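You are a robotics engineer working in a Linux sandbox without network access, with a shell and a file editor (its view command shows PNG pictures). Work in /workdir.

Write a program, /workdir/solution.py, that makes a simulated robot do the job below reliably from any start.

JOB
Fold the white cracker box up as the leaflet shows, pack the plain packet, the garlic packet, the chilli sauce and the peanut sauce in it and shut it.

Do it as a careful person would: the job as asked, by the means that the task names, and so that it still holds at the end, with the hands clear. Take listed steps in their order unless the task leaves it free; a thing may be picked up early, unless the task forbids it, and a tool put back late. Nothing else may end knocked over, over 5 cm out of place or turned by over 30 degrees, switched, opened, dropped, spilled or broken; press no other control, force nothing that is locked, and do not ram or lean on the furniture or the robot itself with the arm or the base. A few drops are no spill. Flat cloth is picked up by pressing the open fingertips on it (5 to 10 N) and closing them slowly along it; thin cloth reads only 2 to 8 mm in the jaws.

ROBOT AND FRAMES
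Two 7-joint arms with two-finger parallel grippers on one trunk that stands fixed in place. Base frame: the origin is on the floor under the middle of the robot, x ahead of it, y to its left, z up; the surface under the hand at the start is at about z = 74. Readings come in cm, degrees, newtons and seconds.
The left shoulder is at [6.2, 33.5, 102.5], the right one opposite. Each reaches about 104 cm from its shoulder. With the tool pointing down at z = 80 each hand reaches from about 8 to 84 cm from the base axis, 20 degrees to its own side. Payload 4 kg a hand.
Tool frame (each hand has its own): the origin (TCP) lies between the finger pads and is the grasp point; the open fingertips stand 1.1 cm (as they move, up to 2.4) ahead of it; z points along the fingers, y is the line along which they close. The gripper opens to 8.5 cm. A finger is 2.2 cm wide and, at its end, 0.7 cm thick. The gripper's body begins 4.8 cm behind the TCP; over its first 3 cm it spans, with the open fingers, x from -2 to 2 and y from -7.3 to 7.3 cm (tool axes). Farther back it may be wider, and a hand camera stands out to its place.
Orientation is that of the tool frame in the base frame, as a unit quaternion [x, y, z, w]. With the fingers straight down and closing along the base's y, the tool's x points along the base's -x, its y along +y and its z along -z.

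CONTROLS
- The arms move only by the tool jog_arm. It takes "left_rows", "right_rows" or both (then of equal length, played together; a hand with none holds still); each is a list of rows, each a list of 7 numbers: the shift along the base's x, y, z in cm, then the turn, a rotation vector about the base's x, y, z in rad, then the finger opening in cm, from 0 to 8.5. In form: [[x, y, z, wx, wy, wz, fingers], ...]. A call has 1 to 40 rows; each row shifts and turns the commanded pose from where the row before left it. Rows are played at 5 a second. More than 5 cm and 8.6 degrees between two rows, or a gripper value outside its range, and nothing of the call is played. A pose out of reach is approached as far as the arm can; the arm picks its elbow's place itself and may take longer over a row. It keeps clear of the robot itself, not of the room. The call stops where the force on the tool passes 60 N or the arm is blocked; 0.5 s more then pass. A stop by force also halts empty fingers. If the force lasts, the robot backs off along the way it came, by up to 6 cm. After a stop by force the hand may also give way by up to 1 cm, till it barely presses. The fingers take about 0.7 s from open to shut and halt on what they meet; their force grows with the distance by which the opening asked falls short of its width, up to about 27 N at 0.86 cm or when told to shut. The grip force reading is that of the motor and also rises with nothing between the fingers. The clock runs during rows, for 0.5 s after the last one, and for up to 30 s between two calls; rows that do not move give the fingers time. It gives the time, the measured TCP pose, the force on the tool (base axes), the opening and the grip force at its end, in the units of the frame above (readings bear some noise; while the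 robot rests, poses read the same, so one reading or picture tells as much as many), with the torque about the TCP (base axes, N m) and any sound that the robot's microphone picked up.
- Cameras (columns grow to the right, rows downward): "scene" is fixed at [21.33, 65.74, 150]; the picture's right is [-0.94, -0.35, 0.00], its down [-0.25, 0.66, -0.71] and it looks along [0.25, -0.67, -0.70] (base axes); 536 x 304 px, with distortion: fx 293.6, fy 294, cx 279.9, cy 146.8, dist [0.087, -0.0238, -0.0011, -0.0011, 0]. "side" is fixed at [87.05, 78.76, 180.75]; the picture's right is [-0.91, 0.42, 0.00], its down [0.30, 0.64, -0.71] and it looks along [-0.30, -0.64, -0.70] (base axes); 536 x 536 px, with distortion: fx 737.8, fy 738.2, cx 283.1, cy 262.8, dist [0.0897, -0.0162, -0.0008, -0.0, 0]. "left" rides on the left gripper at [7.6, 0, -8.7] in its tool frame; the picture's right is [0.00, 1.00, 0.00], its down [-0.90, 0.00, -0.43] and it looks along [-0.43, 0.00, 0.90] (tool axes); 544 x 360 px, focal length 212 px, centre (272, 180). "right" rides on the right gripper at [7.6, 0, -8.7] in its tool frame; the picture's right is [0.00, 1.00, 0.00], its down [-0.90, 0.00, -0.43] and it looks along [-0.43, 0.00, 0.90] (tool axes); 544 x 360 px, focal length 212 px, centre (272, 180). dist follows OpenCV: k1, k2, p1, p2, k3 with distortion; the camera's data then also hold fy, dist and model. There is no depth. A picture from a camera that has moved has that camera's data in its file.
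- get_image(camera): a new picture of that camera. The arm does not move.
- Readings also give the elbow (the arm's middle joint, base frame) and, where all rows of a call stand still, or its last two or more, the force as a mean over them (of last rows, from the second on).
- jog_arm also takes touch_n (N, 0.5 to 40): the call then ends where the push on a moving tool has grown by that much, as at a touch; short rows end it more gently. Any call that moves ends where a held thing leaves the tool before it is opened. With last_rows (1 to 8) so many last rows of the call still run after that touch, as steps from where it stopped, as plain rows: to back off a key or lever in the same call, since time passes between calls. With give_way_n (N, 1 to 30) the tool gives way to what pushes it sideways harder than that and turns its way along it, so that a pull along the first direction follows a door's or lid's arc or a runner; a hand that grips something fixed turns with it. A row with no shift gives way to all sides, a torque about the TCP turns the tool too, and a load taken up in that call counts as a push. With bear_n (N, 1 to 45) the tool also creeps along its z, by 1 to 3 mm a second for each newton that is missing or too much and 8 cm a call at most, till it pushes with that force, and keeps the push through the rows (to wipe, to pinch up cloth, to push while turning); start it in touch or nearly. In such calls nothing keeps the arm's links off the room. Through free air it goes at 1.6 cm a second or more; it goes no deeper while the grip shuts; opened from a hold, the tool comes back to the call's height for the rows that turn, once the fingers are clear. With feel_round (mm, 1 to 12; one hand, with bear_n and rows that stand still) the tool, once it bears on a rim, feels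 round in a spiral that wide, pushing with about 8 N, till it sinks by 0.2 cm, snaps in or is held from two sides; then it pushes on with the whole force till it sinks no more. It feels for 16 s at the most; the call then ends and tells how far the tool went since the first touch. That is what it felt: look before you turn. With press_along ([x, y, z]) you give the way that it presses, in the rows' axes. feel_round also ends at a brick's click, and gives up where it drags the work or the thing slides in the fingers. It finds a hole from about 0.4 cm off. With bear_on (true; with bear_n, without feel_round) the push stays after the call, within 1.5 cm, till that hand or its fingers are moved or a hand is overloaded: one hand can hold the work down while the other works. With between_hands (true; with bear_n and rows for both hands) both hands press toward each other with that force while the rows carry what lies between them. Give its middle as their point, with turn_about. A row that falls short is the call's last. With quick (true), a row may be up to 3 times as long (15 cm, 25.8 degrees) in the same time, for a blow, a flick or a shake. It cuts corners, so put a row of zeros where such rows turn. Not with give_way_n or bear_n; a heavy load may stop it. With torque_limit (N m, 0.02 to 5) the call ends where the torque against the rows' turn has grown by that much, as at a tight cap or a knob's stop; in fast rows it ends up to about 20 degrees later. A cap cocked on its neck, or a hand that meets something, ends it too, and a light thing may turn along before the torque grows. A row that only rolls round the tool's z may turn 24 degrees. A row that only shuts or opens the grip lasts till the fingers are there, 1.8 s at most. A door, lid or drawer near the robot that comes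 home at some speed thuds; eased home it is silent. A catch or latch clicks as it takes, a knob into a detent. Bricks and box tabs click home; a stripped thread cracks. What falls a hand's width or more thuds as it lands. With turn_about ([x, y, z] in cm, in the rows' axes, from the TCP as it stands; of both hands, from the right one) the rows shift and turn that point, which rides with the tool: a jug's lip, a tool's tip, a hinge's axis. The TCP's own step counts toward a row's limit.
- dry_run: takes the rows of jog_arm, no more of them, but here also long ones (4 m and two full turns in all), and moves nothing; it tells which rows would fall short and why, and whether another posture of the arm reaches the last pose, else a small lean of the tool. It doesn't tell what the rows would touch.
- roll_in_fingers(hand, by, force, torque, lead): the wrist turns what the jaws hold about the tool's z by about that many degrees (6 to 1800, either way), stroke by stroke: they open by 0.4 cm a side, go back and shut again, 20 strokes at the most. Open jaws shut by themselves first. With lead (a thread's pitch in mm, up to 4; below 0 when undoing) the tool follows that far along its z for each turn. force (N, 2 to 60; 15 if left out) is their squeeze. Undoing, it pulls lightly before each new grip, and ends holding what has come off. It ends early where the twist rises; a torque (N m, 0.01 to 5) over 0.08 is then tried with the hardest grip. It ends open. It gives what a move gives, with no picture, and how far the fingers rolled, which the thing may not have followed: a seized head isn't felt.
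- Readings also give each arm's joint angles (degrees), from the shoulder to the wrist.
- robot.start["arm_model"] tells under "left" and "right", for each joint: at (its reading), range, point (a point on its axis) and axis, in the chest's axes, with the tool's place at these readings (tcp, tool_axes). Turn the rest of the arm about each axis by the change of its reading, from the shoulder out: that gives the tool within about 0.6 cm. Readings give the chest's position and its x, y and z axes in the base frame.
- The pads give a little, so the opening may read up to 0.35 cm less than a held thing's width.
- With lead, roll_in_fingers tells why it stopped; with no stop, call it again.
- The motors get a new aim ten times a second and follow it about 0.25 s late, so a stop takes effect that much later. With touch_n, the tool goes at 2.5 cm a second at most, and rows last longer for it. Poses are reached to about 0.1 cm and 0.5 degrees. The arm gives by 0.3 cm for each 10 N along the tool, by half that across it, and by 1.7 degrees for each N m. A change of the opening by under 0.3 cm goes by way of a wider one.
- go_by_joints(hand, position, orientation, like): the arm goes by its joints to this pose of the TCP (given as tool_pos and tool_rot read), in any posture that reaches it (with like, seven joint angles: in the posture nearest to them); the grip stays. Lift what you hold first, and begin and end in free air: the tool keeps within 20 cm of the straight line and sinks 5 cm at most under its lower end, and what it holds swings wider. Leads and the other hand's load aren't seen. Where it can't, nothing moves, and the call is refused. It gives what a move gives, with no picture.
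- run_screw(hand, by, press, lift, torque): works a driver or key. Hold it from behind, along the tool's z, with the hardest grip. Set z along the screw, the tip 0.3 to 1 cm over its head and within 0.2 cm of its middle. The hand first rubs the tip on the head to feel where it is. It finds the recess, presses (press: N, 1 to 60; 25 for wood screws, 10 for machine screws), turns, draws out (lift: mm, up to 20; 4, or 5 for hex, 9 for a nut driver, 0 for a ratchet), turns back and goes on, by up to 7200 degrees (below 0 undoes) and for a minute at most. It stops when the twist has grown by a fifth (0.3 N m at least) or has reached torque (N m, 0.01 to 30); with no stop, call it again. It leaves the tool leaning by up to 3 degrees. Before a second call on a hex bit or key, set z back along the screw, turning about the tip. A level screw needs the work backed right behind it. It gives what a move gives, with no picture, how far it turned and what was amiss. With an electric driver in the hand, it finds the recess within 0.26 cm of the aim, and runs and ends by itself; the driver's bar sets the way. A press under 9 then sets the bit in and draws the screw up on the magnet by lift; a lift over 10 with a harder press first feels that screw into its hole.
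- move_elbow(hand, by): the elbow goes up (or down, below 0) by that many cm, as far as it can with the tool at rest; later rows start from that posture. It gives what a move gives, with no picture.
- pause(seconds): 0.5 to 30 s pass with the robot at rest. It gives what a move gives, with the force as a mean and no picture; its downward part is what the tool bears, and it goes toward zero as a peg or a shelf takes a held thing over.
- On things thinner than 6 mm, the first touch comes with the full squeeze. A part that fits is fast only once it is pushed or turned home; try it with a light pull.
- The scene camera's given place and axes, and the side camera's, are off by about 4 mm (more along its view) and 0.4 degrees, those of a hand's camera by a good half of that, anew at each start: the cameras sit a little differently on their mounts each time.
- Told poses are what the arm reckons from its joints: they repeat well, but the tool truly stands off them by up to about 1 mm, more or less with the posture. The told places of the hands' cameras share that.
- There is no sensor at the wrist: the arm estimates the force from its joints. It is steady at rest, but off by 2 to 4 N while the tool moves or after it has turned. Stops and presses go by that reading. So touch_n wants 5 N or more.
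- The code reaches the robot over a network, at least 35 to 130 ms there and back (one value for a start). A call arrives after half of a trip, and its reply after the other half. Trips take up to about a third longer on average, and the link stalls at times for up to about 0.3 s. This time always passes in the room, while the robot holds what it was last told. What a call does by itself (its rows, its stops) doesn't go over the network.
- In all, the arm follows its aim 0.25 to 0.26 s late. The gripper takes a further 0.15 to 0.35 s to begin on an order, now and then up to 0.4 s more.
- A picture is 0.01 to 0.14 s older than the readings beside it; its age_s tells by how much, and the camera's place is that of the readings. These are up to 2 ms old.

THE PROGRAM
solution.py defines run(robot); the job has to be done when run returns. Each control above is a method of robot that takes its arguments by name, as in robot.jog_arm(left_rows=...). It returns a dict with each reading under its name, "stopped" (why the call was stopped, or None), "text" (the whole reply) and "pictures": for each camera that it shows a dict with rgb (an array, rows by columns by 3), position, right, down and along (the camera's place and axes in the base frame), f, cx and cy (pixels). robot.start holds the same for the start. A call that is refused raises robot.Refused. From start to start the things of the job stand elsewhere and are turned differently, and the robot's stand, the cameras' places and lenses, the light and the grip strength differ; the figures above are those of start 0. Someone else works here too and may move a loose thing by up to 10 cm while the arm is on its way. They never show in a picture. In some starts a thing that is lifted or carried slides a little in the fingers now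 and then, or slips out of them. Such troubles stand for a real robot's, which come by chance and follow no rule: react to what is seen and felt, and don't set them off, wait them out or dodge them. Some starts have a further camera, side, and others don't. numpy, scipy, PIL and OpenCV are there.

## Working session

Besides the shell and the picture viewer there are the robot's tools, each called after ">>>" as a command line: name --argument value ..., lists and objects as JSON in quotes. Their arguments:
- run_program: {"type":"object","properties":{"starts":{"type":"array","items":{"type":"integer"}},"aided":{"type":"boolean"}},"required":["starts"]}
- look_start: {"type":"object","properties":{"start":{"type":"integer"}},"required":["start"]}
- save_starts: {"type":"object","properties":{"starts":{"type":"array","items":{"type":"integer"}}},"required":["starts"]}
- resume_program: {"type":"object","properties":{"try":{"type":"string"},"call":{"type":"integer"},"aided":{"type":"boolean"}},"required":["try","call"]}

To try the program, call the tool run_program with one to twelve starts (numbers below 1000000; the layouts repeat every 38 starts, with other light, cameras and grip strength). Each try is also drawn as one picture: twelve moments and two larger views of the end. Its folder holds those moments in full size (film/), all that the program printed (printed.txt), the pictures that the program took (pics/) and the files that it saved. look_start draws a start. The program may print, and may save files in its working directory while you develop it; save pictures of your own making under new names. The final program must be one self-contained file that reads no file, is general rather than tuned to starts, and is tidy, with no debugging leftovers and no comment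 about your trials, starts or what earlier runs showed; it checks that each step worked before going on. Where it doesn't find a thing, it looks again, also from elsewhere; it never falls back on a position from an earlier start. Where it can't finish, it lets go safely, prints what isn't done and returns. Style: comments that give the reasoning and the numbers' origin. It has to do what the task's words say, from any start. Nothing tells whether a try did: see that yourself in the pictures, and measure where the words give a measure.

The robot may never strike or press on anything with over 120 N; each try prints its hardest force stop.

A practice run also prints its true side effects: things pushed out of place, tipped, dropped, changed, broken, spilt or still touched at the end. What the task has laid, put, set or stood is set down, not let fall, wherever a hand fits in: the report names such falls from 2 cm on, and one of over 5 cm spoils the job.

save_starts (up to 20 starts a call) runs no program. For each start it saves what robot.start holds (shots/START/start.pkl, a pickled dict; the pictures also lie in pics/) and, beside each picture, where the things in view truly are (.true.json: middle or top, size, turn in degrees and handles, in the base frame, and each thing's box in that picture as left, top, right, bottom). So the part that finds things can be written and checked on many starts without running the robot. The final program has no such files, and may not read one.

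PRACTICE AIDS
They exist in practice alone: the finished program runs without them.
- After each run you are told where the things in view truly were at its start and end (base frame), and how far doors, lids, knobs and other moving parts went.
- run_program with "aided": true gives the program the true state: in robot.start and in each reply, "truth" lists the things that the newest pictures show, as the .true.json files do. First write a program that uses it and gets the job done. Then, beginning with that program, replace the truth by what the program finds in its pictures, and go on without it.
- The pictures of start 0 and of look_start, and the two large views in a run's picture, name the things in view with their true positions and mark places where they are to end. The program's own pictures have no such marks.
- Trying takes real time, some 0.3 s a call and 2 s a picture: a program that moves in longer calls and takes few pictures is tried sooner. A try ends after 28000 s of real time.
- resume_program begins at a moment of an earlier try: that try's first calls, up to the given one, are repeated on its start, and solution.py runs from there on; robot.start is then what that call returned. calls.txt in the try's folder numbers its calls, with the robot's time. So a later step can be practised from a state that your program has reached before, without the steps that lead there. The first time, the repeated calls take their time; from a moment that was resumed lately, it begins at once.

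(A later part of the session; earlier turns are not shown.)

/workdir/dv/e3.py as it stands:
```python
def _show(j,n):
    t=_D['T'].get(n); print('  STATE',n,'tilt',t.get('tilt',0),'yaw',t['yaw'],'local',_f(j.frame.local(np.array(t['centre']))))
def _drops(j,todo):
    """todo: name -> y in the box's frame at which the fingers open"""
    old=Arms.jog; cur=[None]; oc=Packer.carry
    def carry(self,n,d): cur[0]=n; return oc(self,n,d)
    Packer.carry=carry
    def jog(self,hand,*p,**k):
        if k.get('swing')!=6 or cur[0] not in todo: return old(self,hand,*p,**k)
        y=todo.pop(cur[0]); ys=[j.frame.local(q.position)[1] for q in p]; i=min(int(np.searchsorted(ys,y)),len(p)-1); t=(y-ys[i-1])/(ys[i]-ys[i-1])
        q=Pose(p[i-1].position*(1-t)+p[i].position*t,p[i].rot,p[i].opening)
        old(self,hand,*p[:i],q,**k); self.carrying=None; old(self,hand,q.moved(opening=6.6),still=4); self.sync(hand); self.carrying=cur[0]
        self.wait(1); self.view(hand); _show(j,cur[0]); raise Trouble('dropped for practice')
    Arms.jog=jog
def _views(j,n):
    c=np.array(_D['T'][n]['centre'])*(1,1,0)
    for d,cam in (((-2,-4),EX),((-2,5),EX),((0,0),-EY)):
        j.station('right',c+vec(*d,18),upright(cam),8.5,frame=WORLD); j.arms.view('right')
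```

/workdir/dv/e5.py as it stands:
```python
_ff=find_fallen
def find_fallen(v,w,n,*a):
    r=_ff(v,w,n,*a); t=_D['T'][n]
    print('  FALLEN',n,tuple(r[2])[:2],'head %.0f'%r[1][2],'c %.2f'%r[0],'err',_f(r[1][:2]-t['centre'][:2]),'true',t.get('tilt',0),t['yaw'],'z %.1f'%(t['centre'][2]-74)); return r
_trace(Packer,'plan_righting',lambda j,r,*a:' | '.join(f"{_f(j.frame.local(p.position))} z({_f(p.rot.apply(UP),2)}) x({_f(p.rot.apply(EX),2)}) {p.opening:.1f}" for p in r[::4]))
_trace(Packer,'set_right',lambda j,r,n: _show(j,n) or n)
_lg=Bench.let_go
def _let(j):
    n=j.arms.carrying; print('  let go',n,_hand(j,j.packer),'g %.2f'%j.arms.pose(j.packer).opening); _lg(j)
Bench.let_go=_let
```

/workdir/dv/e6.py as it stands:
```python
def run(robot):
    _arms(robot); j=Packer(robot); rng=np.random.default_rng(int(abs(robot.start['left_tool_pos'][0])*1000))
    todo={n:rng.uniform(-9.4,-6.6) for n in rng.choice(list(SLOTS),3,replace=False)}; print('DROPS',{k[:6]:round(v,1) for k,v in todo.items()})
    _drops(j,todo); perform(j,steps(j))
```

```bash
cd /workdir; sed -n 1,299p src/50_fold.py
```

```text
# ---------------------------------------------------------------------------------------
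# Folding, in the leaflet's order. Fingertip paths follow from the panels' measures above
# and the finger's size; forces lie a little over those that the creases are felt to bear.
# ---------------------------------------------------------------------------------------

SPRING_BACK = 0.6   # a crease comes to rest at this share of the angle it was held at for 5 s
BENT_BACK = -42.0   # rest angle of an ear that met the floor while its side was folded over
NEAR_EDGE = (-9.6, -8), (-9.6, 8), (-8, 26)     # of the box's floor and lid


class Folder(Bench):
    """Whatever is to stand up is first folded far over, and then left to spring back."""

    def lift_edge(self, hand, crease, outward, length, rot, force):
        """Raise a flat panel: a fingertip pushes on its edge, so that it stands up like a strut."""
        arms, start = self.arms, crease + outward * (length + FINGER_HALF + 0.7)
        arms.jog(hand, self.at(start + UP * 9, rot), self.at(start + UP * 0.6, rot))
        arms.jog(hand, self.at(start - UP * 0.05, rot), step=0.4)
        self.press(hand, force + self.attempt, -outward, still=5)
        foot = self.tip(hand) - outward * length
        arc = [foot + length * (outward * c + UP * s)
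               for c, s in map(cs, range(3, 43, 3))]
        self.press(hand, force + self.attempt, -outward, *(self.at(point, rot) for point in arc))
        self.leave(hand, outward * 4.2 + UP)

    def fold_over(self, hand, crease, outward, length, rot, to, radius, force):
        """Go under a raised panel, push it over and keep it there, by a force if one is given."""
        arms = self.arms

        def against_edge(angle):
            c, s = cs(angle)
            return (crease + outward * (length * c + CARD / 2 * s + FINGER_HALF)
                    + UP * np.interp(angle, (40, 88), (0.6, radius)))

        def on_back(angle):
            c, s = cs(angle)
            return (crease + outward * (radius * c + CARD / 2 * s + FINGER_HALF)
                    + UP * (radius * s + CARD / 2 * (1 - c)))
        first = against_edge(0) + outward * 0.4
        path = [first + UP * min(8, self.tip(hand)[2] - first[2]), first,
                *map(against_edge, np.arange(25, 91, 9)), *map(on_back, np.linspace(100, to, 8))]
        arms.jog(hand, *(self.at(point, rot) for point in path))
        if force:
            c, s = cs(to)
            self.press(hand, force, UP * c - outward * s, still=28)
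        else:
            arms.wait(6)
        self.leave(hand, UP * 2.5 + outward * 0.6)
        arms.jog(hand, self.at(self.tip(hand) + UP * 2 + outward * 1.5, rot),
                 self.at(crease + outward * 2 + UP * 7, rot))

    def stand_up(self, name, hand, hold_at, lift_y, fold_y, length, lift, to, radius, force):
        """Fold a side, a wing or the flap with one hand, while the other one holds."""
        crease, outward = PANELS[name][1:3]
        rot, side = upright(-np.abs(outward)), self.side(hand)
        lift_at, fold_at = crease + EY * lift_y, crease + EY * fold_y
        lookout = vec(lift_at[0] / 4, side * max(side * hold_at[1] + 8, side * lift_at[1] - 3), 20)
        self.release()
        self.station(hand, lookout, rot, then=[self.at(lift_at + outward * 7, rot),
                                               self.at(fold_at - outward * 3, rot)])
        self.hold(OTHER[hand], *hold_at, outward)
        if self.attempt:
            self.look(hand, name)
        if self.angles.get(name, 0) < 25:
            self.lift_edge(hand, lift_at, outward, length, rot, lift)
        self.fold_over(hand, fold_at, outward, length, rot, to, radius, force)
        ears = [other for other in PANELS if PANELS[other][0] == name]
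        expected = {name: SPRING_BACK * to, **dict.fromkeys(ears, BENT_BACK)}
        self.angles.update(expected)
        self.station(hand, lookout, rot)
        self.look(hand, name)
        if self.angles[name] < 0.72 * expected[name]:
            self.angles.update(dict.fromkeys(ears, 0.0))
            raise Trouble('the panel does not stand up')

    def fold_side(self, first):
        """Whichever side can be folded where the blank lies comes first."""
        s = FAR if first == self.remote else NEAR
        x = -7 if first and self.remote else 0
        self.stand_up(('side', s), 'left', (x, -2), lift_y=0, fold_y=4, length=SIDE_LEN, lift=21,
                      to=160, radius=3.8, force=25)

    def fold_wing(self, s):
        hold_y, lift_y, fold_y = (26.5, 22.5, 17.5) if self.remote else (15, 19, 24.5)
        self.stand_up(('wing', s), 'left', (0, hold_y), lift_y, fold_y, length=WING_LEN, lift=21,
                      to=167, radius=3.2, force=12)
        # Seen from above, a change of this angle looks just like a shift of the box.
        self.angles['wing', s] = SPRING_BACK * 167
        self.springy.remove(('wing', s))

    def fold_flap(self):
        """The flap must rest a little short of square: its spring is what keeps the lid shut."""
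        self.stand_up('flap', self.aft, (0, 14.5), lift_y=0, fold_y=0, length=FLAP_LEN, lift=23,
                      to=146, radius=3.2, force=None)

    def turn_remote(self, by, spots, reaches, borne):
        """Turn a remote box, by its far side, to a heading off that of the right arm."""
        x, y, _ = self.frame.origin - self.arms.chain['right'].shoulder
        goal = self.best_place(spots, reaches + [('left', SIDE_X, 3)], borne,
                               np.degrees(np.arctan2(y, x)) + by)
        self.drag('left', vec(SIDE_X, 3, 2), -EY, goal)

    def place_for_walls(self):
        """The first side is the handle to bring the other one and the ears within easy reach."""
        if self.remote:
            spots = [(-16.5, 0, 3), (-16.5, 4, 3), (-16.3, 10, 2.2), (16.3, 10, 2.2)]
            reaches = [('left', x, y) for x, y, _ in spots] + [('right', -3, -19)]
            return self.turn_remote(-95, spots, reaches, [(-9.6, -3), (9.6, -3)])
        spots = [(16.5, 0, 3), (16.5, 4, 3), (0, -20.5, 2.5), (21, -10, 1.5)]
        spots += [(s * 16.3, y, 2.2) for s in (NEAR, FAR) for y in (-10, 10)]
        reaches = [('left', 17, 0), ('left', 16.5, 10), ('left', -16.5, 10), ('left', 0, 19),
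                   ('right', 16.5, -10), ('right', -16.5, -10), ('right', 0, -27)]
        goal = self.best_place(spots, reaches, NEAR_EDGE, self.table.frame.yaw, from_wall=51)
        self.drag('left', vec(-SIDE_X, 3, 2), -EY, goal)

    def place_for_front(self):
        """A remote box is turned with its lid to the right arm, and the hands change parts."""
        if self.remote:
            spots = [(-16.3, -10, 2.2), (16.3, -10, 2.2), (0, -20.5, 2.5), (0, -27, 0)]
            reaches = [('left', x, y) for x, y, _ in spots] + [('right', 0, 20)]
            self.turn_remote(75, spots, reaches, [(-9.6, 8), (9.6, 8)])
            self.fore, self.aft = 'left', 'right'

    def place_for_lid(self):
        """The box slides into the room that its front has left, away from the racks."""
        spots = [(s * 15.5, y, 3) for s in (NEAR, FAR) for y in (19, 24.5)]
        spots += [(x, 39, 3) for x in (-7, 0, 7)] + [(0, -11, 2)]
        reaches = [('left', 16, 19), ('left', -16, 21)]
        if self.remote:
            return self.turn_remote(80, spots, reaches + [('right', 0, 31)], [(0, 27)])
        spots += [(s * 9, y, 3.5) for s in (NEAR, FAR) for y in (-8, 0)]
        goal = self.best_place(spots, reaches + [('left', -9, 34), ('right', 6, 4)], NEAR_EDGE,
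                               self.table.frame.yaw, from_wall=44)
        self.drag('right', vec(0, -7.8, 2), EX, goal)

    def place_for_packing(self):
        """A remote box is turned back, with its front to the right arm."""
        if self.remote:
            self.fore, self.aft = 'right', 'left'
            spots = [(x, y, 3.5) for x in (-9, 0, 9) for y in (-11, 0, 21, 31)]
            reaches = [('left', -9, 21), ('left', -3, -3), ('left', 0, 34), ('right', 0, -14)]
            self.turn_remote(-70, spots, reaches, [(-4, -8.2), (4, -8.2)])

    def fold_ear(self, end, s):
        """Sweep an ear round its upright crease, 3.6 from it and low, where the side is stiff.

        The front ears go only so far that they still lie against the front wall afterwards.
        """
        name = end + ' ear', s
        hand, to = (self.aft, 155) if end == 'back' else (self.fore, 145)
        arms, outward, endward = self.arms, EX * s, EY * self.side(hand)
        rot = upright(-EX * self.side(hand))
        crease = outward * SIDE_X + endward * EAR_Y
        lookout = endward * (9 - self.attempt) + outward * (3 + self.attempt) + UP * 20

        def on_back(angle):
            # The ear's tip would scrape on the card and catch in a slot in the floor, so the
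            # finger rises all the while and, by friction, takes it up.
            c, s = cs(angle)
            along, inner = endward * c - outward * s, -endward * s - outward * c
            clear = CARD / 2 + np.abs(inner) @ (FINGER_HALF, 0.9, 0)
            height = np.interp(angle, (10, 112, 140), (0.8, 2.9, 1.3))
            return crease + 3.6 * along - clear * inner + height * UP
        if s == NEAR or self.attempt:
            self.release()
            self.station(hand, lookout, rot,
                         then=[self.at(endward * 10 + EX * x, rot) for x in (-16, 16)])
            self.hold(OTHER[hand], 0, -3 * self.side(hand))
        # Folding the side over has bent the ear outwards, so the finger starts far out.
        first, last = crease + outward * 6.6 + endward * 2.2 + UP, on_back(to)
        arms.jog(hand, self.at(first + UP * 7.8, rot), self.at(first, rot))
        # A free ear pushes back with 2 to 5 N.
        if arms.jog(hand, *(self.at(on_back(angle), rot) for angle in np.linspace(-30, to, 12)),
                    touch_n=16):
            self.angles[name] = 45.0
            raise Trouble('the ear has caught on something')
        arms.wait(4.5)
        arms.jog(hand, self.at(last - outward * 1.5 + UP, rot),
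                 self.at(last - outward * 2 + UP * 7.5, rot))
        self.angles[name] = SPRING_BACK * to
        self.station(hand, lookout, rot)
        if (ear_angle(self.look(hand), self.frame, self.angles, name) or 0) < 65:
            raise Trouble('the ear is not in')

    def lift_front(self, rot):
        """Lift the front by its edge, so that the outer one of its two top creases gives.

        That crease has to give first, or the inner wall would later come down on the ears. It
        bears only a little more than the inner one, and only while the push is light and flat:
        so the finger takes hold with 17 N, and its path lets that sink to 10 as the edge rises.
        """
        arms, inward = self.arms, self.frame.rot.apply(EY)
        start = EY * (TABS_Y - FINGER_HALF - 0.7)
        arms.jog(self.fore, self.at(start + UP * 9, rot), self.at(start + UP * 0.6, rot))
        # The tip presses on the table: unless it is as low as the card's lower face, it rides off.
        arms.jog(self.fore, self.at(start - UP * 0.25, rot), step=0.4, still=2)
        idle, shift = arms.force(self.fore), 1.3
        for _ in range(3):
            arms.jog(self.fore, arms.aim[self.fore].moved(inward * shift), step=0.4, still=2)
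            lack = 17 + (arms.force(self.fore) - idle) @ inward
            shift = min(lack / STIFFNESS[1], 1.0)
            if abs(lack) < 1.5:
                break
        foot = arms.aim[self.fore]
        path = (0, 1.2), (0.1, 2.2), (0.22, 3.2), (0.5, 4.2), (1.2, 4.9), (2, 5.2)
        arms.jog(self.fore, *(foot.moved(inward * y + UP * z) for y, z in path), step=0.35, still=5)

    def raise_front(self):
        """With the edge still on it, the finger slides under the front and takes it upright."""
        rot = upright(EY)

        def under(y, z, lean):
            return self.at((0, y, z), turn(EX, lean) * rot, offset=EX * FINGER_HALF)
        self.station(self.fore, (0, -12, 20), upright(EX))
        self.hold(self.aft, 0, 3, -EY)
        self.station(self.fore, (0, -14, 18), rot, then=[under(-19, 1, 0), under(-15, 1, 20)])
        self.lift_front(rot)
        path = [under(-14.9, 4.2, 8), under(-14.4, 3.7, 18)]
        for angle in (38, 46, 54, 62, 70, 80, 90, 98):
            (c, s), radius = cs(angle), np.interp(angle, (40, 60), (7.2, 7.8))
            path.append(under(FRONT_Y - radius * c, CARD / 2 + radius * s,
                              np.interp(angle, (40, 90), (20, 0))))
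        self.arms.jog(self.fore, *path, under(-12, 8.5, 0), under(-16, 10, 0))
        self.angles.update(front=38, top=20)
        self.station(self.fore, (0, -19, 19), upright(EX),
                     then=[self.finger(-17, 5), self.finger(-4, 5, 32), self.finger(-5, 1)])
        self.look(self.fore, 'front')
        if self.angles['front'] < 22:
            self.angles['top'] = 0
            raise Trouble('the front wall did not come up')

    def finger(self, y, z, lean=0.0, opening=0.0, back=0.0, x=0.0):
        """The hand across the front wall, with the inner finger's pad or back at a point."""
        return self.at((x, y, z), turn(EX, lean) * upright(EX), opening, -EY * (opening / 2 + back))

    def tip_front(self):
        """Push the front upright and on, till the inner wall lies level under the fingertips."""
        finger = self.finger
        arc = [(FRONT_Y - 7.8 * c, CARD / 2 + 7.8 * s)
               for c, s in map(cs, (45, 55, 65, 75, 85, 95, 102))]
        self.arms.jog(self.fore, *(finger(y, z, back=FINGER_BACK) for y, z in (
            (-19, 11), (-17, 5.6), *arc, (-5.5, 7.6), (-4.5, 7.0), (-3.8, 6.3), (-3.5, 5.7))))
        # The inner finger stays on the inner wall. The other one has to be out beyond the front
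        # wall, however late the gripper is, before the hand leans and takes it down.
        self.arms.jog(self.fore, *(finger(-4.2, 5.8, 0, gap / 2) for gap in range(1, 12)), still=3)
        self.arms.jog(self.fore, finger(-4.2, 5.7, 8, 5.6), finger(-4.1, 5.6, 16, 5.6),
                      finger(-4, 5.4, 24, 5.4))

    def catch_front(self):
        """A front that has sprung back is bent like a hook: the open hand goes round it."""
        def behind_wall(y, z, lean):
            return self.finger(*(vec(y, z) + 8.5 * vec(*cs(lean))), lean, 8.5)
        self.arms.jog(self.fore, behind_wall(-12.8, 11, 10), still=4)
        self.arms.jog(self.fore, behind_wall(-12.8, 2.2, 10), behind_wall(-8.5, 2.6, 10),
                      behind_wall(-8.3, 3.4, 30), step=1.0)
        self.arms.jog(self.fore, self.finger(-3.6, 6.3, 32, 5.6), step=0.4, still=3)

    def roll_front(self):
        """Tip the inner wall down over the ears, between both pads."""
        def pinching(angle):
            (c, s), radius = cs(angle), np.interp(angle, (40, 90), (3.3, 2.9))
            inner = vec(-7.3 + radius * c + CARD / 2 * s, 4.9 - radius * s + CARD / 2 * c)
            span = inner - (-8.0, min(2.3, inner[1]))
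            return self.finger(*inner, np.degrees(np.arctan2(span[1], span[0])), np.hypot(*span))
        self.arms.jog(self.fore, self.finger(-4, 5.1, 32, 5.1), still=1)
        for angles in ((8, 16, 24), (32, 40, 48), (56, 64, 72)):
            self.arms.jog(self.fore, *map(pinching, angles))

    def seat_front(self, x):
        """Only a pinch close to the floor brings the tabs over their slots; a push sinks them."""
        arms, finger, rot = self.arms, self.finger, upright(EX)
        # The call does not end at the wide point. To make up a small lack, the gripper would swing
        # 1.3 wider there, and the inner wall could spring up between the pads like a strut.
        arms.jog(self.fore, *(finger(-5, z, 0, 3.3, x=x) for z in (1.8, 1.2, 0.7, 0.6, 0.55)),
                 finger(-6.2, 0.55, 0, 2.1, x=x), still=2)
        # The tabs scrape over the floor till the creases have crept; a pull upwards eases them.
        for y, z in zip([-7.7] * 5 + [-8, -8.3, -8.3], [0.5, 0.5, 0.6, 0.75] + [0.9] * 4):
            if 3.8 * CARD < arms.pose(self.fore).opening < 3.4:
                arms.jog(self.fore, finger(y, z, x=x), still=6)
        # Front wall and inner wall, with the ears' room between them, are 3 to 4 cards thick.
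        layers = arms.pose(self.fore).opening / CARD
        loose = min(layers * CARD + 2.2, 8.5)
        arms.jog(self.fore, arms.aim[self.fore].moved(opening=loose), still=3)
        arms.jog(self.fore, arms.aim[self.fore].moved(UP * 8.5))
        if layers < 2:
            self.angles.update(top=20, inner=0)
            raise Trouble('the fingers missed the inner wall')
        if layers > 5:
            raise Trouble('the inner wall has jammed')
        arms.jog(self.fore, self.at((x, -7.7, 8), rot), self.at((x, -7.7, 5.8), rot), still=3)
        self.press(self.fore, 30, DOWN, still=10)
        self.leave(self.fore, UP * 4)

    def lock_front(self):
        """Roll the front wall over the ears till both its tabs have clicked into the floor."""
        arms = self.arms
        if self.attempt:
```

```bash
cd /workdir; for r in 104_start2662 104_start2744; do echo "### $r"; awk '/== 8 /{f=1} /== 10 /{f=0} f' runs/$r/log.txt | cut -c1-130; done; echo; awk '/== 15 /{f=1} /== 16 /{f=0} f' runs/104_start2703/log.txt | cut -c1-130;  awk '/== 4 /{f=1} /== 5 /{f=0} f' runs/104_start2907/log.txt | cut -c1-140
```

```text
### 104_start2662
135 == 8 fold_ear t=322 e(-0.1,0.2,-0.1) 
141 pin l(0.1,2.7,0.8) F(0,8,41) 
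142 look r e(-0.1,0.2,-0.2) 98/146  
149 lift_front e(-0.1,0.2,-0.2) WT=14
154 look r e(-0.0,-0.0,0.0) 102/138 FW~-3 
154 FAIL 9 e(-0.0,-0.0,0.0) 
Could not raise the front wall: the front wall did not come up.
162 look l e(0.0,0.2,-0.3) 52/111  
168 pin l(0.1,2.7,0.8) F(4,6,41) 
169 look r e(-0.0,0.1,-0.0) 95/146  
176 lift_front e(-0.0,0.1,-0.0) FW=14 WT=41 IW=12
181 look r e(-0.0,0.2,-0.1) 65/134 FW~37 FW=36 WT=21 IW=1
181 == 9 raise_front t=417 e(-0.0,0.2,-0.1) 
184 tip_front e(-0.0,0.2,-0.1) LFE=96 RFE=96 FW=89 WT=73 IW=12
188 roll_front e(-0.0,0.2,-0.1) LS=90 RS=90 LFE=91 RFE=91 WT=98 IW=58
  TEXT 195 heard: click, click
196 seat_front e(-0.0,0.3,-0.1) WT=94 IW=85
### 104_start2744
131 == 8 fold_ear t=289 e(0.2,-0.1,0.2) 
137 pin l(0.0,2.8,0.8) F(0,8,43) 
138 look r e(0.2,-0.1,0.2) 107/144  
145 lift_front e(0.2,-0.0,0.2) WT=14
150 look r e(0.2,-0.2,0.1) 107/130 FW~-3 
150 FAIL 9 e(0.2,-0.2,0.1) 
Could not raise the front wall: the front wall did not come up.
157 look l e(0.2,-0.1,0.1) 90/111  
161 pin l(0.1,2.8,0.8) F(-2,7,46) 
162 look r e(0.2,-0.1,0.4) 113/143  
169 lift_front e(0.2,-0.1,0.1) FW=14 WT=41 IW=12
174 look r e(0.2,-0.0,-0.0) 110/125 FW~36 FW=36 WT=20 IW=1
174 == 9 raise_front t=378 e(0.2,-0.0,-0.0) 
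177 tip_front e(0.2,-0.0,0.3) LFE=89 FW=85 WT=80 IW=10
181 roll_front e(0.2,-0.0,0.3) LS=90 RS=90 FW=90 WT=98 IW=58
  TEXT 187 heard: click, click
188 seat_front e(0.2,-0.0,-0.0) WT=94 IW=86

249 == 15 place_for_packing t=532 e(-0.0,0.8,-0.2) 
256 look r e(-0.2,-0.1,0.1) 118/143  
261 pin r(3.0,-7.0,5.5) F(-0,-0,29) 
262 look l e(-0.0,0.0,0.1) 75/109  
  TEXT 265 stopped in row 10 (left hand): the held thing left the tool; the commanded pose is now the measured one -5,-2,-1 -0,-1,
273 look l e(-0.0,0.4,0.4) 91/108 BW~2 
273 FAIL 16 e(-0.0,0.4,0.4) 
Could not raise the back wall and the lid: the back wall did not come up.
277 look r e(-0.2,-0.2,-0.1) 111/141  LW=95
283 pin r(3.0,-6.9,5.5) F(1,-1,30) 
284 look l e(-0.0,-0.0,0.6) 82/103  
294 look l e(-0.1,0.1,0.4) 98/120 BW~22 BW=23
98 == 4 fold_ear t=188 e(0.1,0.2,-0.1) 
  TEXT 100 stopped in row 12 (left hand): the force on the tool changed by as much as was asked; the commanded pose now l -0,1,1 -2,-6,5
100 FAIL 5 e(-0.3,0.4,1.1) RS=86 RBE=134
Could not fold the far back ear in: the ear has caught on something.
108 look r e(0.1,0.1,-0.3) 76/139  RBE=74
113 pin r(0.0,-2.9,0.7) F(-3,-5,44) 
114 look l e(0.1,0.2,0.0) 129/186  
121 look l e(0.1,0.2,0.1) 132/179  RS=83 RBE=87
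  ear~ 92.0
```

```bash
cd /workdir; ./build e3.py e5.py e6.py; grep -c "" solution.py
```

```text
2223
```

>>> run_program --starts '[2626,2421,2585,2503]' --aided true

```text
start 2626: the program ran to its end; ended at 740 s after 373 calls; force stops 0; side effects: garlic packet was let fall 4 cm into its place; picture: runs/105_start2626/film.png
truly, at the start (base frame, cm): white cracker box middle [49.1, -3.8, 74.1], turned 10.0 degrees; plain packet middle [36.9, -46.8, 75.7], turned -80.0 degrees; white cracker box inside top [49.1, -3.7, 74.3], turned 10.0 degrees; garlic packet middle [40.2, -33.3, 75.7], turned 155.0 degrees; chilli sauce middle [48.5, -43.6, 75.7], turned 94.0 degrees; peanut sauce middle [63.6, -44.4, 75.7], turned -20.0 degrees; white cracker box right side middle [61.0, -1.8, 74.1], turned to 0.0 degrees (shut 90.0, open 0.0); white cracker box front wall middle [50.9, -14.3, 74.1], turned to -0.0 degrees (shut 90.0, open 0.0); white cracker box right front ear middle [62.8, -12.4, 74.1], turned to -0.0 degrees (shut 90.0, open 0.0); white cracker box back wall middle [47.3, 6.6, 74.1], turned to -0.0 degrees (shut 90.0, open 0.0); white cracker box wall top middle [51.4, -17.0, 74.1], turned to -0.0 degrees (shut 90.0, open 0.0); white cracker box right back ear middle [59.2, 8.6, 74.1], turned to 0.0 degrees (shut 90.0, open 0.0); leaflet middle [77.5, -16.5, 87.3], turned -93.0 degrees; white cracker box inner wall middle [51.9, -19.6, 74.1], turned to 0.0 degrees (shut 90.0, open 0.0); white cracker box left side middle [37.2, -5.9, 74.1], turned to 0.0 degrees (shut 90.0, open 0.0); white cracker box left front ear middle [39.1, -16.5, 74.1], turned to -0.0 degrees (shut 90.0, open 0.0)
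truly, at the end (base frame, cm): white cracker box middle [46.1, -9.3, 74.1], turned 0.0 degrees; plain packet middle [43.3, -5.4, 76.0], turned -179.0 degrees; white cracker box inside top [46.1, -9.1, 74.3], turned 0.0 degrees; garlic packet middle [42.1, -20.7, 76.5], turned 177.0 degrees; chilli sauce middle [48.5, -43.6, 75.7], turned 94.0 degrees; peanut sauce middle [63.6, -44.4, 75.7], turned -20.0 degrees; white cracker box wall top middle [46.2, -17.1, 78.9], turned to 91.9 degrees (shut 90.0, open 0.0); white cracker box lid flap middle [46.0, 17.1, 83.2], turned to 85.2 degrees (shut 90.0, open 0.0); white cracker box front wall middle [46.2, -17.5, 76.6], turned to 89.4 degrees (shut 90.0, open 0.0); white cracker box inner wall middle [46.2, -16.8, 76.6], turned to 87.3 degrees (shut 90.0, open 0.0); white cracker box left front ear middle [39.4, -17.2, 76.6], turned to 89.6 degrees (shut 90.0, open 0.0); white cracker box right front ear middle [52.9, -17.1, 76.6], turned to 89.6 degrees (shut 90.0, open 0.0); white cracker box left lid wing middle [37.1, 10.1, 80.4], turned to 98.3 degrees (shut 90.0, open 0.0); white cracker box left side middle [36.5, -9.3, 76.6], turned to 90.0 degrees (shut 90.0, open 0.0); white cracker box lid middle [46.0, 10.5, 78.6], turned to -1.9 degrees (shut 90.0, open 0.0); white cracker box right side middle [55.8, -9.2, 76.6], turned to 90.0 degrees (shut 90.0, open 0.0)
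truly, parts that move: white cracker box right side turns from 90 (shut) to 0 (open) degrees: 0 at the start, 0 to 161.4 on the way, 90 at the end; white cracker box front wall turns from 90 (shut) to 0 (open) degrees: -0 at the start, -0 to 90.7 on the way, 89.4 at the end; white cracker box right front ear turns from 90 (shut) to 0 (open) degrees: -0 at the start, -78.8 to 142.3 on the way, 89.6 at the end; white cracker box back wall turns from 90 (shut) to 0 (open) degrees: -0 at the start, -0.2 to 22.2 on the way, 22.2 at the end; white cracker box wall top turns from 90 (shut) to 0 (open) degrees: -0 at the start, -0 to 98.2 on the way, 91.9 at the end; white cracker box right back ear turns from 90 (shut) to 0 (open) degrees: 0 at the start, -78.8 to 151.1 on the way, 87.7 at the end; white cracker box inner wall turns from 90 (shut) to 0 (open) degrees: 0 at the start, 0 to 108.9 on the way, 87.3 at the end; white cracker box left side turns from 90 (shut) to 0 (open) degrees: 0 at the start, 0 to 161.2 on the way, 90 at the end

start 2421: the program ran to its end; ended at 693 s after 361 calls; force stops 0; side effects: pack plain was dropped, not set down; plain packet was let fall 5 cm into its place; picture: runs/105_start2421/film.png
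truly, at the start (base frame, cm): white cracker box middle [50.1, -0.7, 74.1], turned 7.0 degrees; plain packet middle [44.4, -38.0, 75.7], turned 167.0 degrees; white cracker box inside top [50.0, -0.6, 74.3], turned 7.0 degrees; garlic packet middle [57.0, -31.8, 75.7], turned -82.0 degrees; chilli sauce middle [45.0, -28.3, 75.7], turned -146.0 degrees; peanut sauce middle [67.0, -33.8, 75.7], turned -116.0 degrees; white cracker box left side middle [38.1, -2.1, 74.1], turned to 0.0 degrees (shut 90.0, open 0.0); white cracker box left front ear middle [39.3, -12.8, 74.1], turned to -0.0 degrees (shut 90.0, open 0.0); white cracker box left back ear middle [36.9, 8.3, 74.1], turned to 0.0 degrees (shut 90.0, open 0.0); white cracker box front wall middle [51.3, -11.2, 74.1], turned to -0.0 degrees (shut 90.0, open 0.0); white cracker box back wall middle [48.8, 9.8, 74.1], turned to -0.0 degrees (shut 90.0, open 0.0); white cracker box wall top middle [51.6, -14.0, 74.1], turned to -0.0 degrees (shut 90.0, open 0.0); white cracker box inner wall middle [51.9, -16.6, 74.1], turned to 0.0 degrees (shut 90.0, open 0.0); white cracker box left lid wing middle [36.6, 18.8, 74.1], turned to 0.0 degrees (shut 90.0, open 0.0); white cracker box right side middle [62.0, 0.7, 74.1], turned to 0.0 degrees (shut 90.0, open 0.0); white cracker box lid middle [47.6, 19.8, 74.1], turned to 0.0 degrees (shut 90.0, open 0.0)
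truly, at the end (base frame, cm): white cracker box middle [48.8, -5.6, 74.1], turned -1.0 degrees; plain packet middle [45.7, -10.5, 76.8], turned 178.0 degrees; white cracker box inside top [48.8, -5.4, 74.3], turned -1.0 degrees; garlic packet middle [57.0, -31.8, 75.7], turned -82.0 degrees; chilli sauce middle [45.0, -28.3, 75.7], turned -146.0 degrees; peanut sauce middle [67.0, -33.8, 75.7], turned -116.0 degrees; white cracker box lid flap middle [49.2, 20.1, 84.8], turned to 83.1 degrees (shut 90.0, open 0.0); white cracker box wall top middle [48.6, -13.4, 78.9], turned to 90.7 degrees (shut 90.0, open 0.0); white cracker box left front ear middle [41.9, -13.3, 76.6], turned to 89.6 degrees (shut 90.0, open 0.0); white cracker box left side middle [39.1, -5.4, 76.6], turned to 90.0 degrees (shut 90.0, open 0.0); white cracker box inner wall middle [48.6, -13.0, 76.6], turned to 88.4 degrees (shut 90.0, open 0.0); white cracker box front wall middle [48.6, -13.8, 76.6], turned to 89.4 degrees (shut 90.0, open 0.0); white cracker box left back ear middle [41.9, 2.4, 76.5], turned to 89.1 degrees (shut 90.0, open 0.0); white cracker box left lid wing middle [40.1, 13.4, 81.4], turned to 97.1 degrees (shut 90.0, open 0.0); white cracker box right front ear middle [55.3, -13.5, 76.6], turned to 89.6 degrees (shut 90.0, open 0.0); white cracker box lid middle [49.1, 13.8, 79.6], turned to -1.5 degrees (shut 90.0, open 0.0)
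truly, parts that move: white cracker box left side turns from 90 (shut) to 0 (open) degrees: 0 at the start, 0 to 161.2 on the way, 90 at the end; white cracker box left front ear turns from 90 (shut) to 0 (open) degrees: -0 at the start, -78.9 to 148.2 on the way, 89.6 at the end; white cracker box left back ear turns from 90 (shut) to 0 (open) degrees: 0 at the start, -78.9 to 155.2 on the way, 89.1 at the end; white cracker box front wall turns from 90 (shut) to 0 (open) degrees: -0 at the start, -0 to 90.6 on the way, 89.4 at the end; white cracker box back wall turns from 90 (shut) to 0 (open) degrees: -0 at the start, -0.3 to 27 on the way, 27 at the end; white cracker box wall top turns from 90 (shut) to 0 (open) degrees: -0 at the start, -0 to 98.3 on the way, 90.7 at the end; white cracker box inner wall turns from 90 (shut) to 0 (open) degrees: 0 at the start, 0 to 108.5 on the way, 88.4 at the end; white cracker box left lid wing turns from 90 (shut) to 0 (open) degrees: 0 at the start, 0 to 172 on the way, 97.1 at the end

start 2585: the program ran to its end; ended at 946 s after 421 calls; force stops 0; side effects: order box on the floor; picture: runs/105_start2585/film.png
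truly, at the start (base frame, cm): white cracker box middle [53.1, 47.2, 74.1], turned 47.0 degrees; plain packet middle [59.7, 15.2, 75.7], turned 112.0 degrees; white cracker box inside top [53.0, 47.3, 74.3], turned 47.0 degrees; garlic packet middle [66.6, 23.0, 75.7], turned 159.0 degrees; chilli sauce middle [75.0, 29.6, 75.7], turned 59.0 degrees; peanut sauce middle [86.5, 25.0, 75.7], turned 102.0 degrees; white cracker box left back ear middle [37.2, 45.7, 74.1], turned to 0.0 degrees (shut 90.0, open 0.0); white cracker box back wall middle [45.4, 54.5, 74.1], turned to -0.0 degrees (shut 90.0, open 0.0); white cracker box left side middle [44.8, 38.4, 74.1], turned to 0.0 degrees (shut 90.0, open 0.0); white cracker box left lid wing middle [30.3, 53.6, 74.1], turned to 0.0 degrees (shut 90.0, open 0.0); white cracker box lid middle [38.1, 61.4, 74.1], turned to 0.0 degrees (shut 90.0, open 0.0); white cracker box left front ear middle [52.6, 31.1, 74.1], turned to -0.0 degrees (shut 90.0, open 0.0); white cracker box right back ear middle [53.7, 63.2, 74.1], turned to 0.0 degrees (shut 90.0, open 0.0); white cracker box lid flap middle [31.1, 68.0, 74.1], turned to 0.0 degrees (shut 90.0, open 0.0); white cracker box front wall middle [60.8, 39.9, 74.1], turned to -0.0 degrees (shut 90.0, open 0.0); white cracker box right lid wing middle [45.5, 69.6, 74.1], turned to 0.0 degrees (shut 90.0, open 0.0)
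truly, at the end (base frame, cm): white cracker box middle [30.2, 24.4, 0.1], turned -139.0 degrees; plain packet middle [37.4, 20.8, 3.0], turned 63.0 degrees; white cracker box inside top [30.3, 24.3, 0.3], turned -139.0 degrees; garlic packet middle [31.6, 28.8, 2.0], turned 51.0 degrees; chilli sauce middle [38.3, 41.6, 75.7], turned 69.0 degrees; peanut sauce middle [88.2, 25.0, 75.7], turned 96.0 degrees
truly, parts that move: white cracker box left back ear turns from 90 (shut) to 0 (open) degrees: 0 at the start, -78.9 to 153.3 on the way, 88.5 at the end; white cracker box back wall turns from 90 (shut) to 0 (open) degrees: -0 at the start, -0.4 to 34.8 on the way, 34.2 at the end; white cracker box left side turns from 90 (shut) to 0 (open) degrees: 0 at the start, 0 to 161.3 on the way, 90.3 at the end; white cracker box left lid wing turns from 90 (shut) to 0 (open) degrees: 0 at the start, 0 to 172 on the way, 98.3 at the end; white cracker box lid turns from 90 (shut) to 0 (open) degrees: 0 at the start, -4.9 to 1.3 on the way, -1.2 at the end; white cracker box left front ear turns from 90 (shut) to 0 (open) degrees: -0 at the start, -78.9 to 145.4 on the way, 89.6 at the end; white cracker box right back ear turns from 90 (shut) to 0 (open) degrees: 0 at the start, -78.9 to 152.1 on the way, 88 at the end; white cracker box lid flap turns from 90 (shut) to 0 (open) degrees: 0 at the start, -10.2 to 136.8 on the way, 79.7 at the end

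start 2503: the program ran to its end; ended at 960 s after 495 calls; force stops 0; side effects: none; picture: runs/105_start2503/film.png
truly, at the start (base frame, cm): white cracker box middle [63.6, -1.2, 74.1], turned -4.0 degrees; plain packet middle [58.3, -31.2, 75.7], turned 25.0 degrees; white cracker box inside top [63.6, -1.0, 74.3], turned -4.0 degrees; garlic packet middle [70.8, -42.7, 75.7], turned 38.0 degrees; chilli sauce middle [73.8, -32.2, 75.7], turned -125.0 degrees; peanut sauce middle [76.2, -22.9, 75.7], turned 109.0 degrees; white cracker box left back ear middle [52.3, 10.1, 74.1], turned to 0.0 degrees (shut 90.0, open 0.0); white cracker box left side middle [51.6, -0.4, 74.1], turned to 0.0 degrees (shut 90.0, open 0.0); white cracker box back wall middle [64.3, 9.3, 74.1], turned to -0.0 degrees (shut 90.0, open 0.0); white cracker box left lid wing middle [54.0, 20.4, 74.1], turned to 0.0 degrees (shut 90.0, open 0.0); white cracker box lid middle [65.0, 19.4, 74.1], turned to 0.0 degrees (shut 90.0, open 0.0); white cracker box left front ear middle [50.8, -11.1, 74.1], turned to -0.0 degrees (shut 90.0, open 0.0); white cracker box front wall middle [62.9, -11.8, 74.1], turned to -0.0 degrees (shut 90.0, open 0.0); white cracker box right back ear middle [76.4, 8.4, 74.1], turned to 0.0 degrees (shut 90.0, open 0.0); white cracker box lid flap middle [65.7, 28.9, 74.1], turned to 0.0 degrees (shut 90.0, open 0.0); white cracker box right side middle [75.7, -2.0, 74.1], turned to 0.0 degrees (shut 90.0, open 0.0)
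truly, at the end (base frame, cm): white cracker box middle [49.1, -7.6, 74.1], turned -6.0 degrees; plain packet middle [46.9, -3.3, 76.0], turned -6.0 degrees; white cracker box inside top [49.1, -7.4, 74.3], turned -6.0 degrees; garlic packet middle [46.3, -10.0, 76.0], turned -6.0 degrees; peanut sauce middle [54.0, -10.9, 76.0], turned 102.0 degrees; white cracker box left lid wing middle [40.3, -6.3, 77.1], turned to 98.8 degrees (shut 90.0, open 0.0); white cracker box left side middle [39.5, -6.6, 76.6], turned to 90.0 degrees (shut 90.0, open 0.0); white cracker box left front ear middle [41.6, -14.7, 76.6], turned to 89.6 degrees (shut 90.0, open 0.0); white cracker box wall top middle [48.3, -15.4, 78.9], turned to 92.3 degrees (shut 90.0, open 0.0); white cracker box lid middle [49.2, -6.9, 79.0], turned to 92.5 degrees (shut 90.0, open 0.0); white cracker box lid flap middle [48.4, -14.6, 77.0], turned to 87.1 degrees (shut 90.0, open 0.0); white cracker box left back ear middle [43.0, 0.9, 76.5], turned to 89.4 degrees (shut 90.0, open 0.0); white cracker box inner wall middle [48.4, -15.0, 76.6], turned to 86.8 degrees (shut 90.0, open 0.0); white cracker box front wall middle [48.3, -15.8, 76.6], turned to 89.4 degrees (shut 90.0, open 0.0); white cracker box back wall middle [50.0, 0.6, 76.6], turned to 87.4 degrees (shut 90.0, open 0.0); white cracker box right front ear middle [55.0, -16.1, 76.5], turned to 89.6 degrees (shut 90.0, open 0.0)
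truly, parts that move: white cracker box left back ear turns from 90 (shut) to 0 (open) degrees: 0 at the start, -78.9 to 152.3 on the way, 89.4 at the end; white cracker box left side turns from 90 (shut) to 0 (open) degrees: 0 at the start, 0 to 161.3 on the way, 90 at the end; white cracker box back wall turns from 90 (shut) to 0 (open) degrees: -0 at the start, -0.7 to 90.5 on the way, 87.4 at the end; white cracker box left lid wing turns from 90 (shut) to 0 (open) degrees: 0 at the start, -0.1 to 172 on the way, 98.8 at the end; white cracker box lid turns from 90 (shut) to 0 (open) degrees: 0 at the start, -4.7 to 92.5 on the way, 92.5 at the end; white cracker box left front ear turns from 90 (shut) to 0 (open) degrees: -0 at the start, -78.9 to 142.1 on the way, 89.6 at the end; white cracker box front wall turns from 90 (shut) to 0 (open) degrees: -0 at the start, -0 to 91 on the way, 89.4 at the end; white cracker box right back ear turns from 90 (shut) to 0 (open) degrees: 0 at the start, -78.9 to 152 on the way, 87.7 at the end
```

```bash
cd /workdir; for r in 2626 2421 2503; do echo "#### $r"; grep  "STATE\|FALLEN\|^Could\|Not done\|CRASH\|Error\|is folded\|thud" runs/105_start$r/log.txt | grep -v "for practice" | cut -c1-130; done; echo; awk '/== 16/{f=1} f' runs/105_start2585/log.txt | cut -c1-200
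```

```text
#### 2626
  STATE garlic packet tilt 90 yaw 177.0 local -3.9,-11.1,2.5
  FALLEN garlic packet (2.65, 90) head -4 c 0.84 err -0.1,-0.2 true 90 177.0 z 2.5
Could not pack the garlic packet: a finger met something beside the garlic packet.
  FALLEN garlic packet (2.65, 90) head -4 c 0.83 err -0.1,-0.2 true 90 177.0 z 2.5
Could not pack the garlic packet: a finger met something beside the garlic packet.
  FALLEN garlic packet (2.65, 90) head -4 c 0.86 err -0.1,-0.2 true 90 177.0 z 2.5
Could not pack the garlic packet: a finger met something beside the garlic packet.
  FALLEN garlic packet (2.65, 90) head -4 c 0.86 err -0.1,-0.2 true 90 177.0 z 2.5
Could not pack the garlic packet: a finger met something beside the garlic packet.
Not done: pack the garlic packet; pack the chilli sauce; pack the peanut sauce; check the goods; shut the lid.
#### 2421
  STATE plain packet tilt 90 yaw 179.0 local -2.8,-4.8,2.8
  FALLEN plain packet (2.65, 90) head 178 c 0.71 err -0.4,-0.1 true 90 179.0 z 2.8
Could not pack the plain packet: a finger met something beside the plain packet.
  FALLEN plain packet (2.65, 90) head 179 c 0.72 err -0.4,-0.1 true 90 179.0 z 2.8
Could not pack the plain packet: a finger met something beside the plain packet.
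  FALLEN plain packet (2.65, 90) head -1 c 0.70 err -0.4,-0.1 true 90 179.0 z 2.8
Could not pack the plain packet: a finger met something beside the plain packet.
  FALLEN plain packet (2.65, 90) head -1 c 0.70 err -0.4,-0.1 true 90 178.0 z 2.8
Could not pack the plain packet: a finger met something beside the plain packet.
Not done: pack the plain packet; pack the garlic packet; pack the chilli sauce; pack the peanut sauce; check the goods; shut the l
#### 2503
  STATE plain packet tilt 90 yaw 9.0 local 3.5,-12.2,2.4
  FALLEN plain packet (2.65, 90) head 185 c 0.87 err 0.2,-0.0 true 90 9.0 z 2.4
  FALLEN plain packet (1.85, 0.0) head 42 c 0.90 err 0.2,-0.0 true 0 43.0 z 1.7
  STATE plain packet tilt 0 yaw 43.0 local 0.8,-21.0,1.7
Could not pack the plain packet: a move of the right hand ended early: stopped in row 8 (right hand): the held thing left the tool
  FALLEN plain packet (1.85, 0.0) head 43 c 0.94 err 0.2,0.1 true 0 43.0 z 1.7
  STATE plain packet tilt 0 yaw 43.0 local 1.0,-21.3,1.7
  STATE chilli sauce tilt 0 yaw -128.0 local 14.4,-7.1,1.7
  FALLEN chilli sauce (1.85, 0.0) head 30 c 0.86 err 0.1,-0.1 true 0 -128.0 z 1.7
  STATE chilli sauce tilt 0 yaw -128.0 local 14.4,-7.2,1.7
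  STATE peanut sauce tilt 0 yaw 108.0 local 20.9,-7.8,1.7
  FALLEN peanut sauce (1.85, 0.0) head 225 c 0.88 err 0.0,-0.1 true 0 108.0 z 1.7
  STATE peanut sauce tilt 0 yaw 108.0 local 21.0,-7.8,1.7
The box is folded, packed and shut.

301 == 16 raise_lid t=720 e(-0.1,0.2,0.5) 
304 look l e(-0.2,0.0,-0.1) 106/129  
304 plan_grip plain packet -66.7,0.0,0.0,0.0,7.0 way 0 
307 notice pl err(0.1,0.1,-1) true in box(17.6,-13.8,1.7,-55) 
309 notice pl err(0.0,0.1,-1) true in box(17.6,-13.8,1.7,-55) 
312 grasp g=4.80 22N 
313 carry g=4.80 pl? 
  let go plain packet l(-2.7,4.2,1.8) F(0,2,0) g 4.80
316 set_down e(-0.2,0.0,-0.1) 
319 look l e(-0.1,-0.0,0.4) 87/125  
321 look l e(-0.2,-0.0,0.5) 63/106  
321 == 17 pack t=778 e(-0.2,-0.0,0.5) 
321 plan_grip garlic packet -21.2,0.0,0.0,0.0,7.0 way 0 
324 notice ga err(-0.2,0.2,0) true in box(22.6,-4.7,1.7,-8) 
326 notice ga err(-0.2,0.2,0) true in box(22.6,-4.7,1.7,-8) 
329 grasp g=4.88 35N 
  TEXT 330 left hand out of reach, approached as far as the arm can: row 6 (row 6: joint 4 at its end (1 is at the should
  TEXT 330 stopped in row 7 (left hand): the arm was blocked (hand on something outside); the commanded pose is now the m -43,13,2 2,2,1
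330 FAIL 18 e(-0.2,-0.0,0.2) 
Could not pack the garlic packet: a move of the left hand ended early: stopped in row 7 (left hand): the arm was blocked (hand on something outside); the commanded pose is now the measured one.
  let go garlic packet l(34.5,-4.9,1.4) F(-37,4,1) g 4.88
  TEXT 333 left hand out of reach, approached as far as the arm can: row 2 (row 2: joint 4 at its end (1 is at the should
  TEXT 333 stopped in row 2 (left hand): the arm was blocked (hand on something outside); the commanded pose is now the m -42,12,-1 2,2,0
  TEXT 334 left hand out of reach, approached as far as the arm can: row 2 (row 2: joint 4 at its end (1 is at the should
  TEXT 334 stopped in row 3 (left hand): the arm was blocked (hand on something outside); the commanded pose is now the m -41,12,-2 0,2,1
334 FAIL 18 e(-0.2,-0.0,0.2) 
Could not pack the garlic packet: a move of the left hand ended early: stopped in row 3 (left hand): the arm was blocked (hand on something outside); the commanded pose is now the measured one.
  TEXT 335 left hand out of reach, approached as far as the arm can: row 3 (row 3: joint 4 at its end (1 is at the should
  TEXT 335 stopped in row 4 (left hand): the arm was blocked (hand on something outside); the commanded pose is now the m -41,13,1 1,2,-1
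  TEXT 336 left hand out of reach, approached as far as the arm can: row 2 (row 2: joint 4 at its end (1 is at the should
  TEXT 336 stopped in row 3 (left hand): the arm was blocked (hand on something outside); the commanded pose is now the m -43,12,2 2,3,0
336 FAIL 18 e(-0.2,-0.0,0.2) 
Could not pack the garlic packet: a move of the left hand ended early: stopped in row 3 (left hand): the arm was blocked (hand on something outside); the commanded pose is now the measured one.
  TEXT 337 left hand out of reach, approached as far as the arm can: row 3 (row 3: joint 4 at its end (1 is at the should
  TEXT 337 stopped in row 4 (left hand): the arm was blocked (hand on something outside); the commanded pose is now the m -44,12,5 1,2,0
  TEXT 338 left hand out of reach, approached as far as the arm can: row 2 (row 2: joint 4 at its end (1 is at the should
  TEXT 338 stopped in row 3 (left hand): the arm was blocked (hand on something outside); the commanded pose is now the m -42,12,1 0,1,2
338 FAIL 18 e(-0.2,-0.0,0.2) 
Could not pack the garlic packet: a move of the left hand ended early: stopped in row 3 (left hand): the arm was blocked (hand on something outside); the commanded pose is now the measured one.
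  TEXT 339 left hand out of reach, approached as far as the arm can: row 4 (row 4: joint 4 at its end (1 is at the should
  TEXT 340 left hand out of reach, approached as far as the arm can: row 1 (row 1: joint 4 at its end (1 is at the should
343 look l e(-0.1,-0.0,0.3) 79/125  
345 look l e(-0.2,-0.0,0.6) 63/104  
  FALLEN garlic packet (1.85, 0.0) head 151 c 0.44 err -0.2,0.1 true 0 151.0 z 1.7
  STATE garlic packet tilt 0 yaw 151.0 local 36.5,-1.7,1.7
354 set_right garlic packet 
356 look l e(-0.1,0.0,0.2) 96/140  
358 look l e(-0.2,-0.0,0.5) 64/108  
360 look l e(-0.1,0.0,0.4) 83/117  
363 plan_grip garlic packet -28.9,-10.0,0.0,-1.6,7.0 way 0 
366 notice ga err(-0.1,0.2,0) true in box(36.3,-1.6,1.7,-16) 
366 plan_grip garlic packet -28.9,-10.0,0.0,-1.6,7.0 way 0 
368 notice ga err(-0.1,0.2,0) true in box(36.3,-1.6,1.7,-16) 
370 notice ga err(-0.1,0.2,1) true in box(36.3,-1.6,1.7,-16) 
373 grasp g=4.88 36N 
374 carry g=4.88 ga? 
  TEXT 375 stopped in row 13 (left hand): the force on the tool changed by as much as was asked; the commanded pose now l 0,-4,1 1,2,1
  let go garlic packet l(-4.4,-2.5,1.7) F(1,-4,1) g 4.88
377 set_down e(-0.1,0.0,0.4) 
380 look l e(-0.1,-0.0,0.4) 83/125  
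382 look l e(-0.2,-0.0,0.5) 61/104  
382 == 18 pack t=887 e(-0.2,-0.0,0.5) 
382 plan_grip chilli sauce 345.0,0.0,0.0,0.0,7.0 way 0 
385 notice ch err(-0.2,0.2) true in box(29.2,3.7,1.7) 
387 notice ch err(-0.1,0.1) true in box(29.2,3.7,1.7) 
390 grasp g=4.72 32N 
  TEXT 391 left hand out of reach, approached as far as the arm can: row 21 (row 21: joint 4 at its end (1 is at the shou
  TEXT 391 stopped in row 21 (left hand): the arm was blocked (hand on something outside); the commanded pose is now the  6,-2,1 1,1,1
391 FAIL 19 e(17.8,-2.9,-28.5) BW=35
Could not pack the chilli sauce: a move of the left hand ended early: stopped in row 21 (left hand): the arm was blocked (hand on something outside); the commanded pose is now the measured one.
  TEXT 392 stopped in row 5 (left hand): the force on the tool changed by as much as was asked; the commanded pose now li 3,-1,1 0,3,1
  let go chilli sauce l(-10.1,7.1,6.6) F(3,-1,1) g 4.72
  TEXT 394 heard: thud, thud, thud
402 FAIL 19 e(15.3,8.3,126.0) 
Could not pack the chilli sauce: the box is not to be seen.
409 FAIL 19 e(15.3,8.3,126.0) 
Could not pack the chilli sauce: the box is not to be seen.
415 FAIL 19 e(15.3,8.3,126.0) 
Could not pack the chilli sauce: the box is not to be seen.
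421 FAIL 19 e(15.3,8.3,126.0) 
Could not pack the chilli sauce: the box is not to be seen.
Not done: pack the chilli sauce; pack the peanut sauce; check the goods; shut the lid.
```

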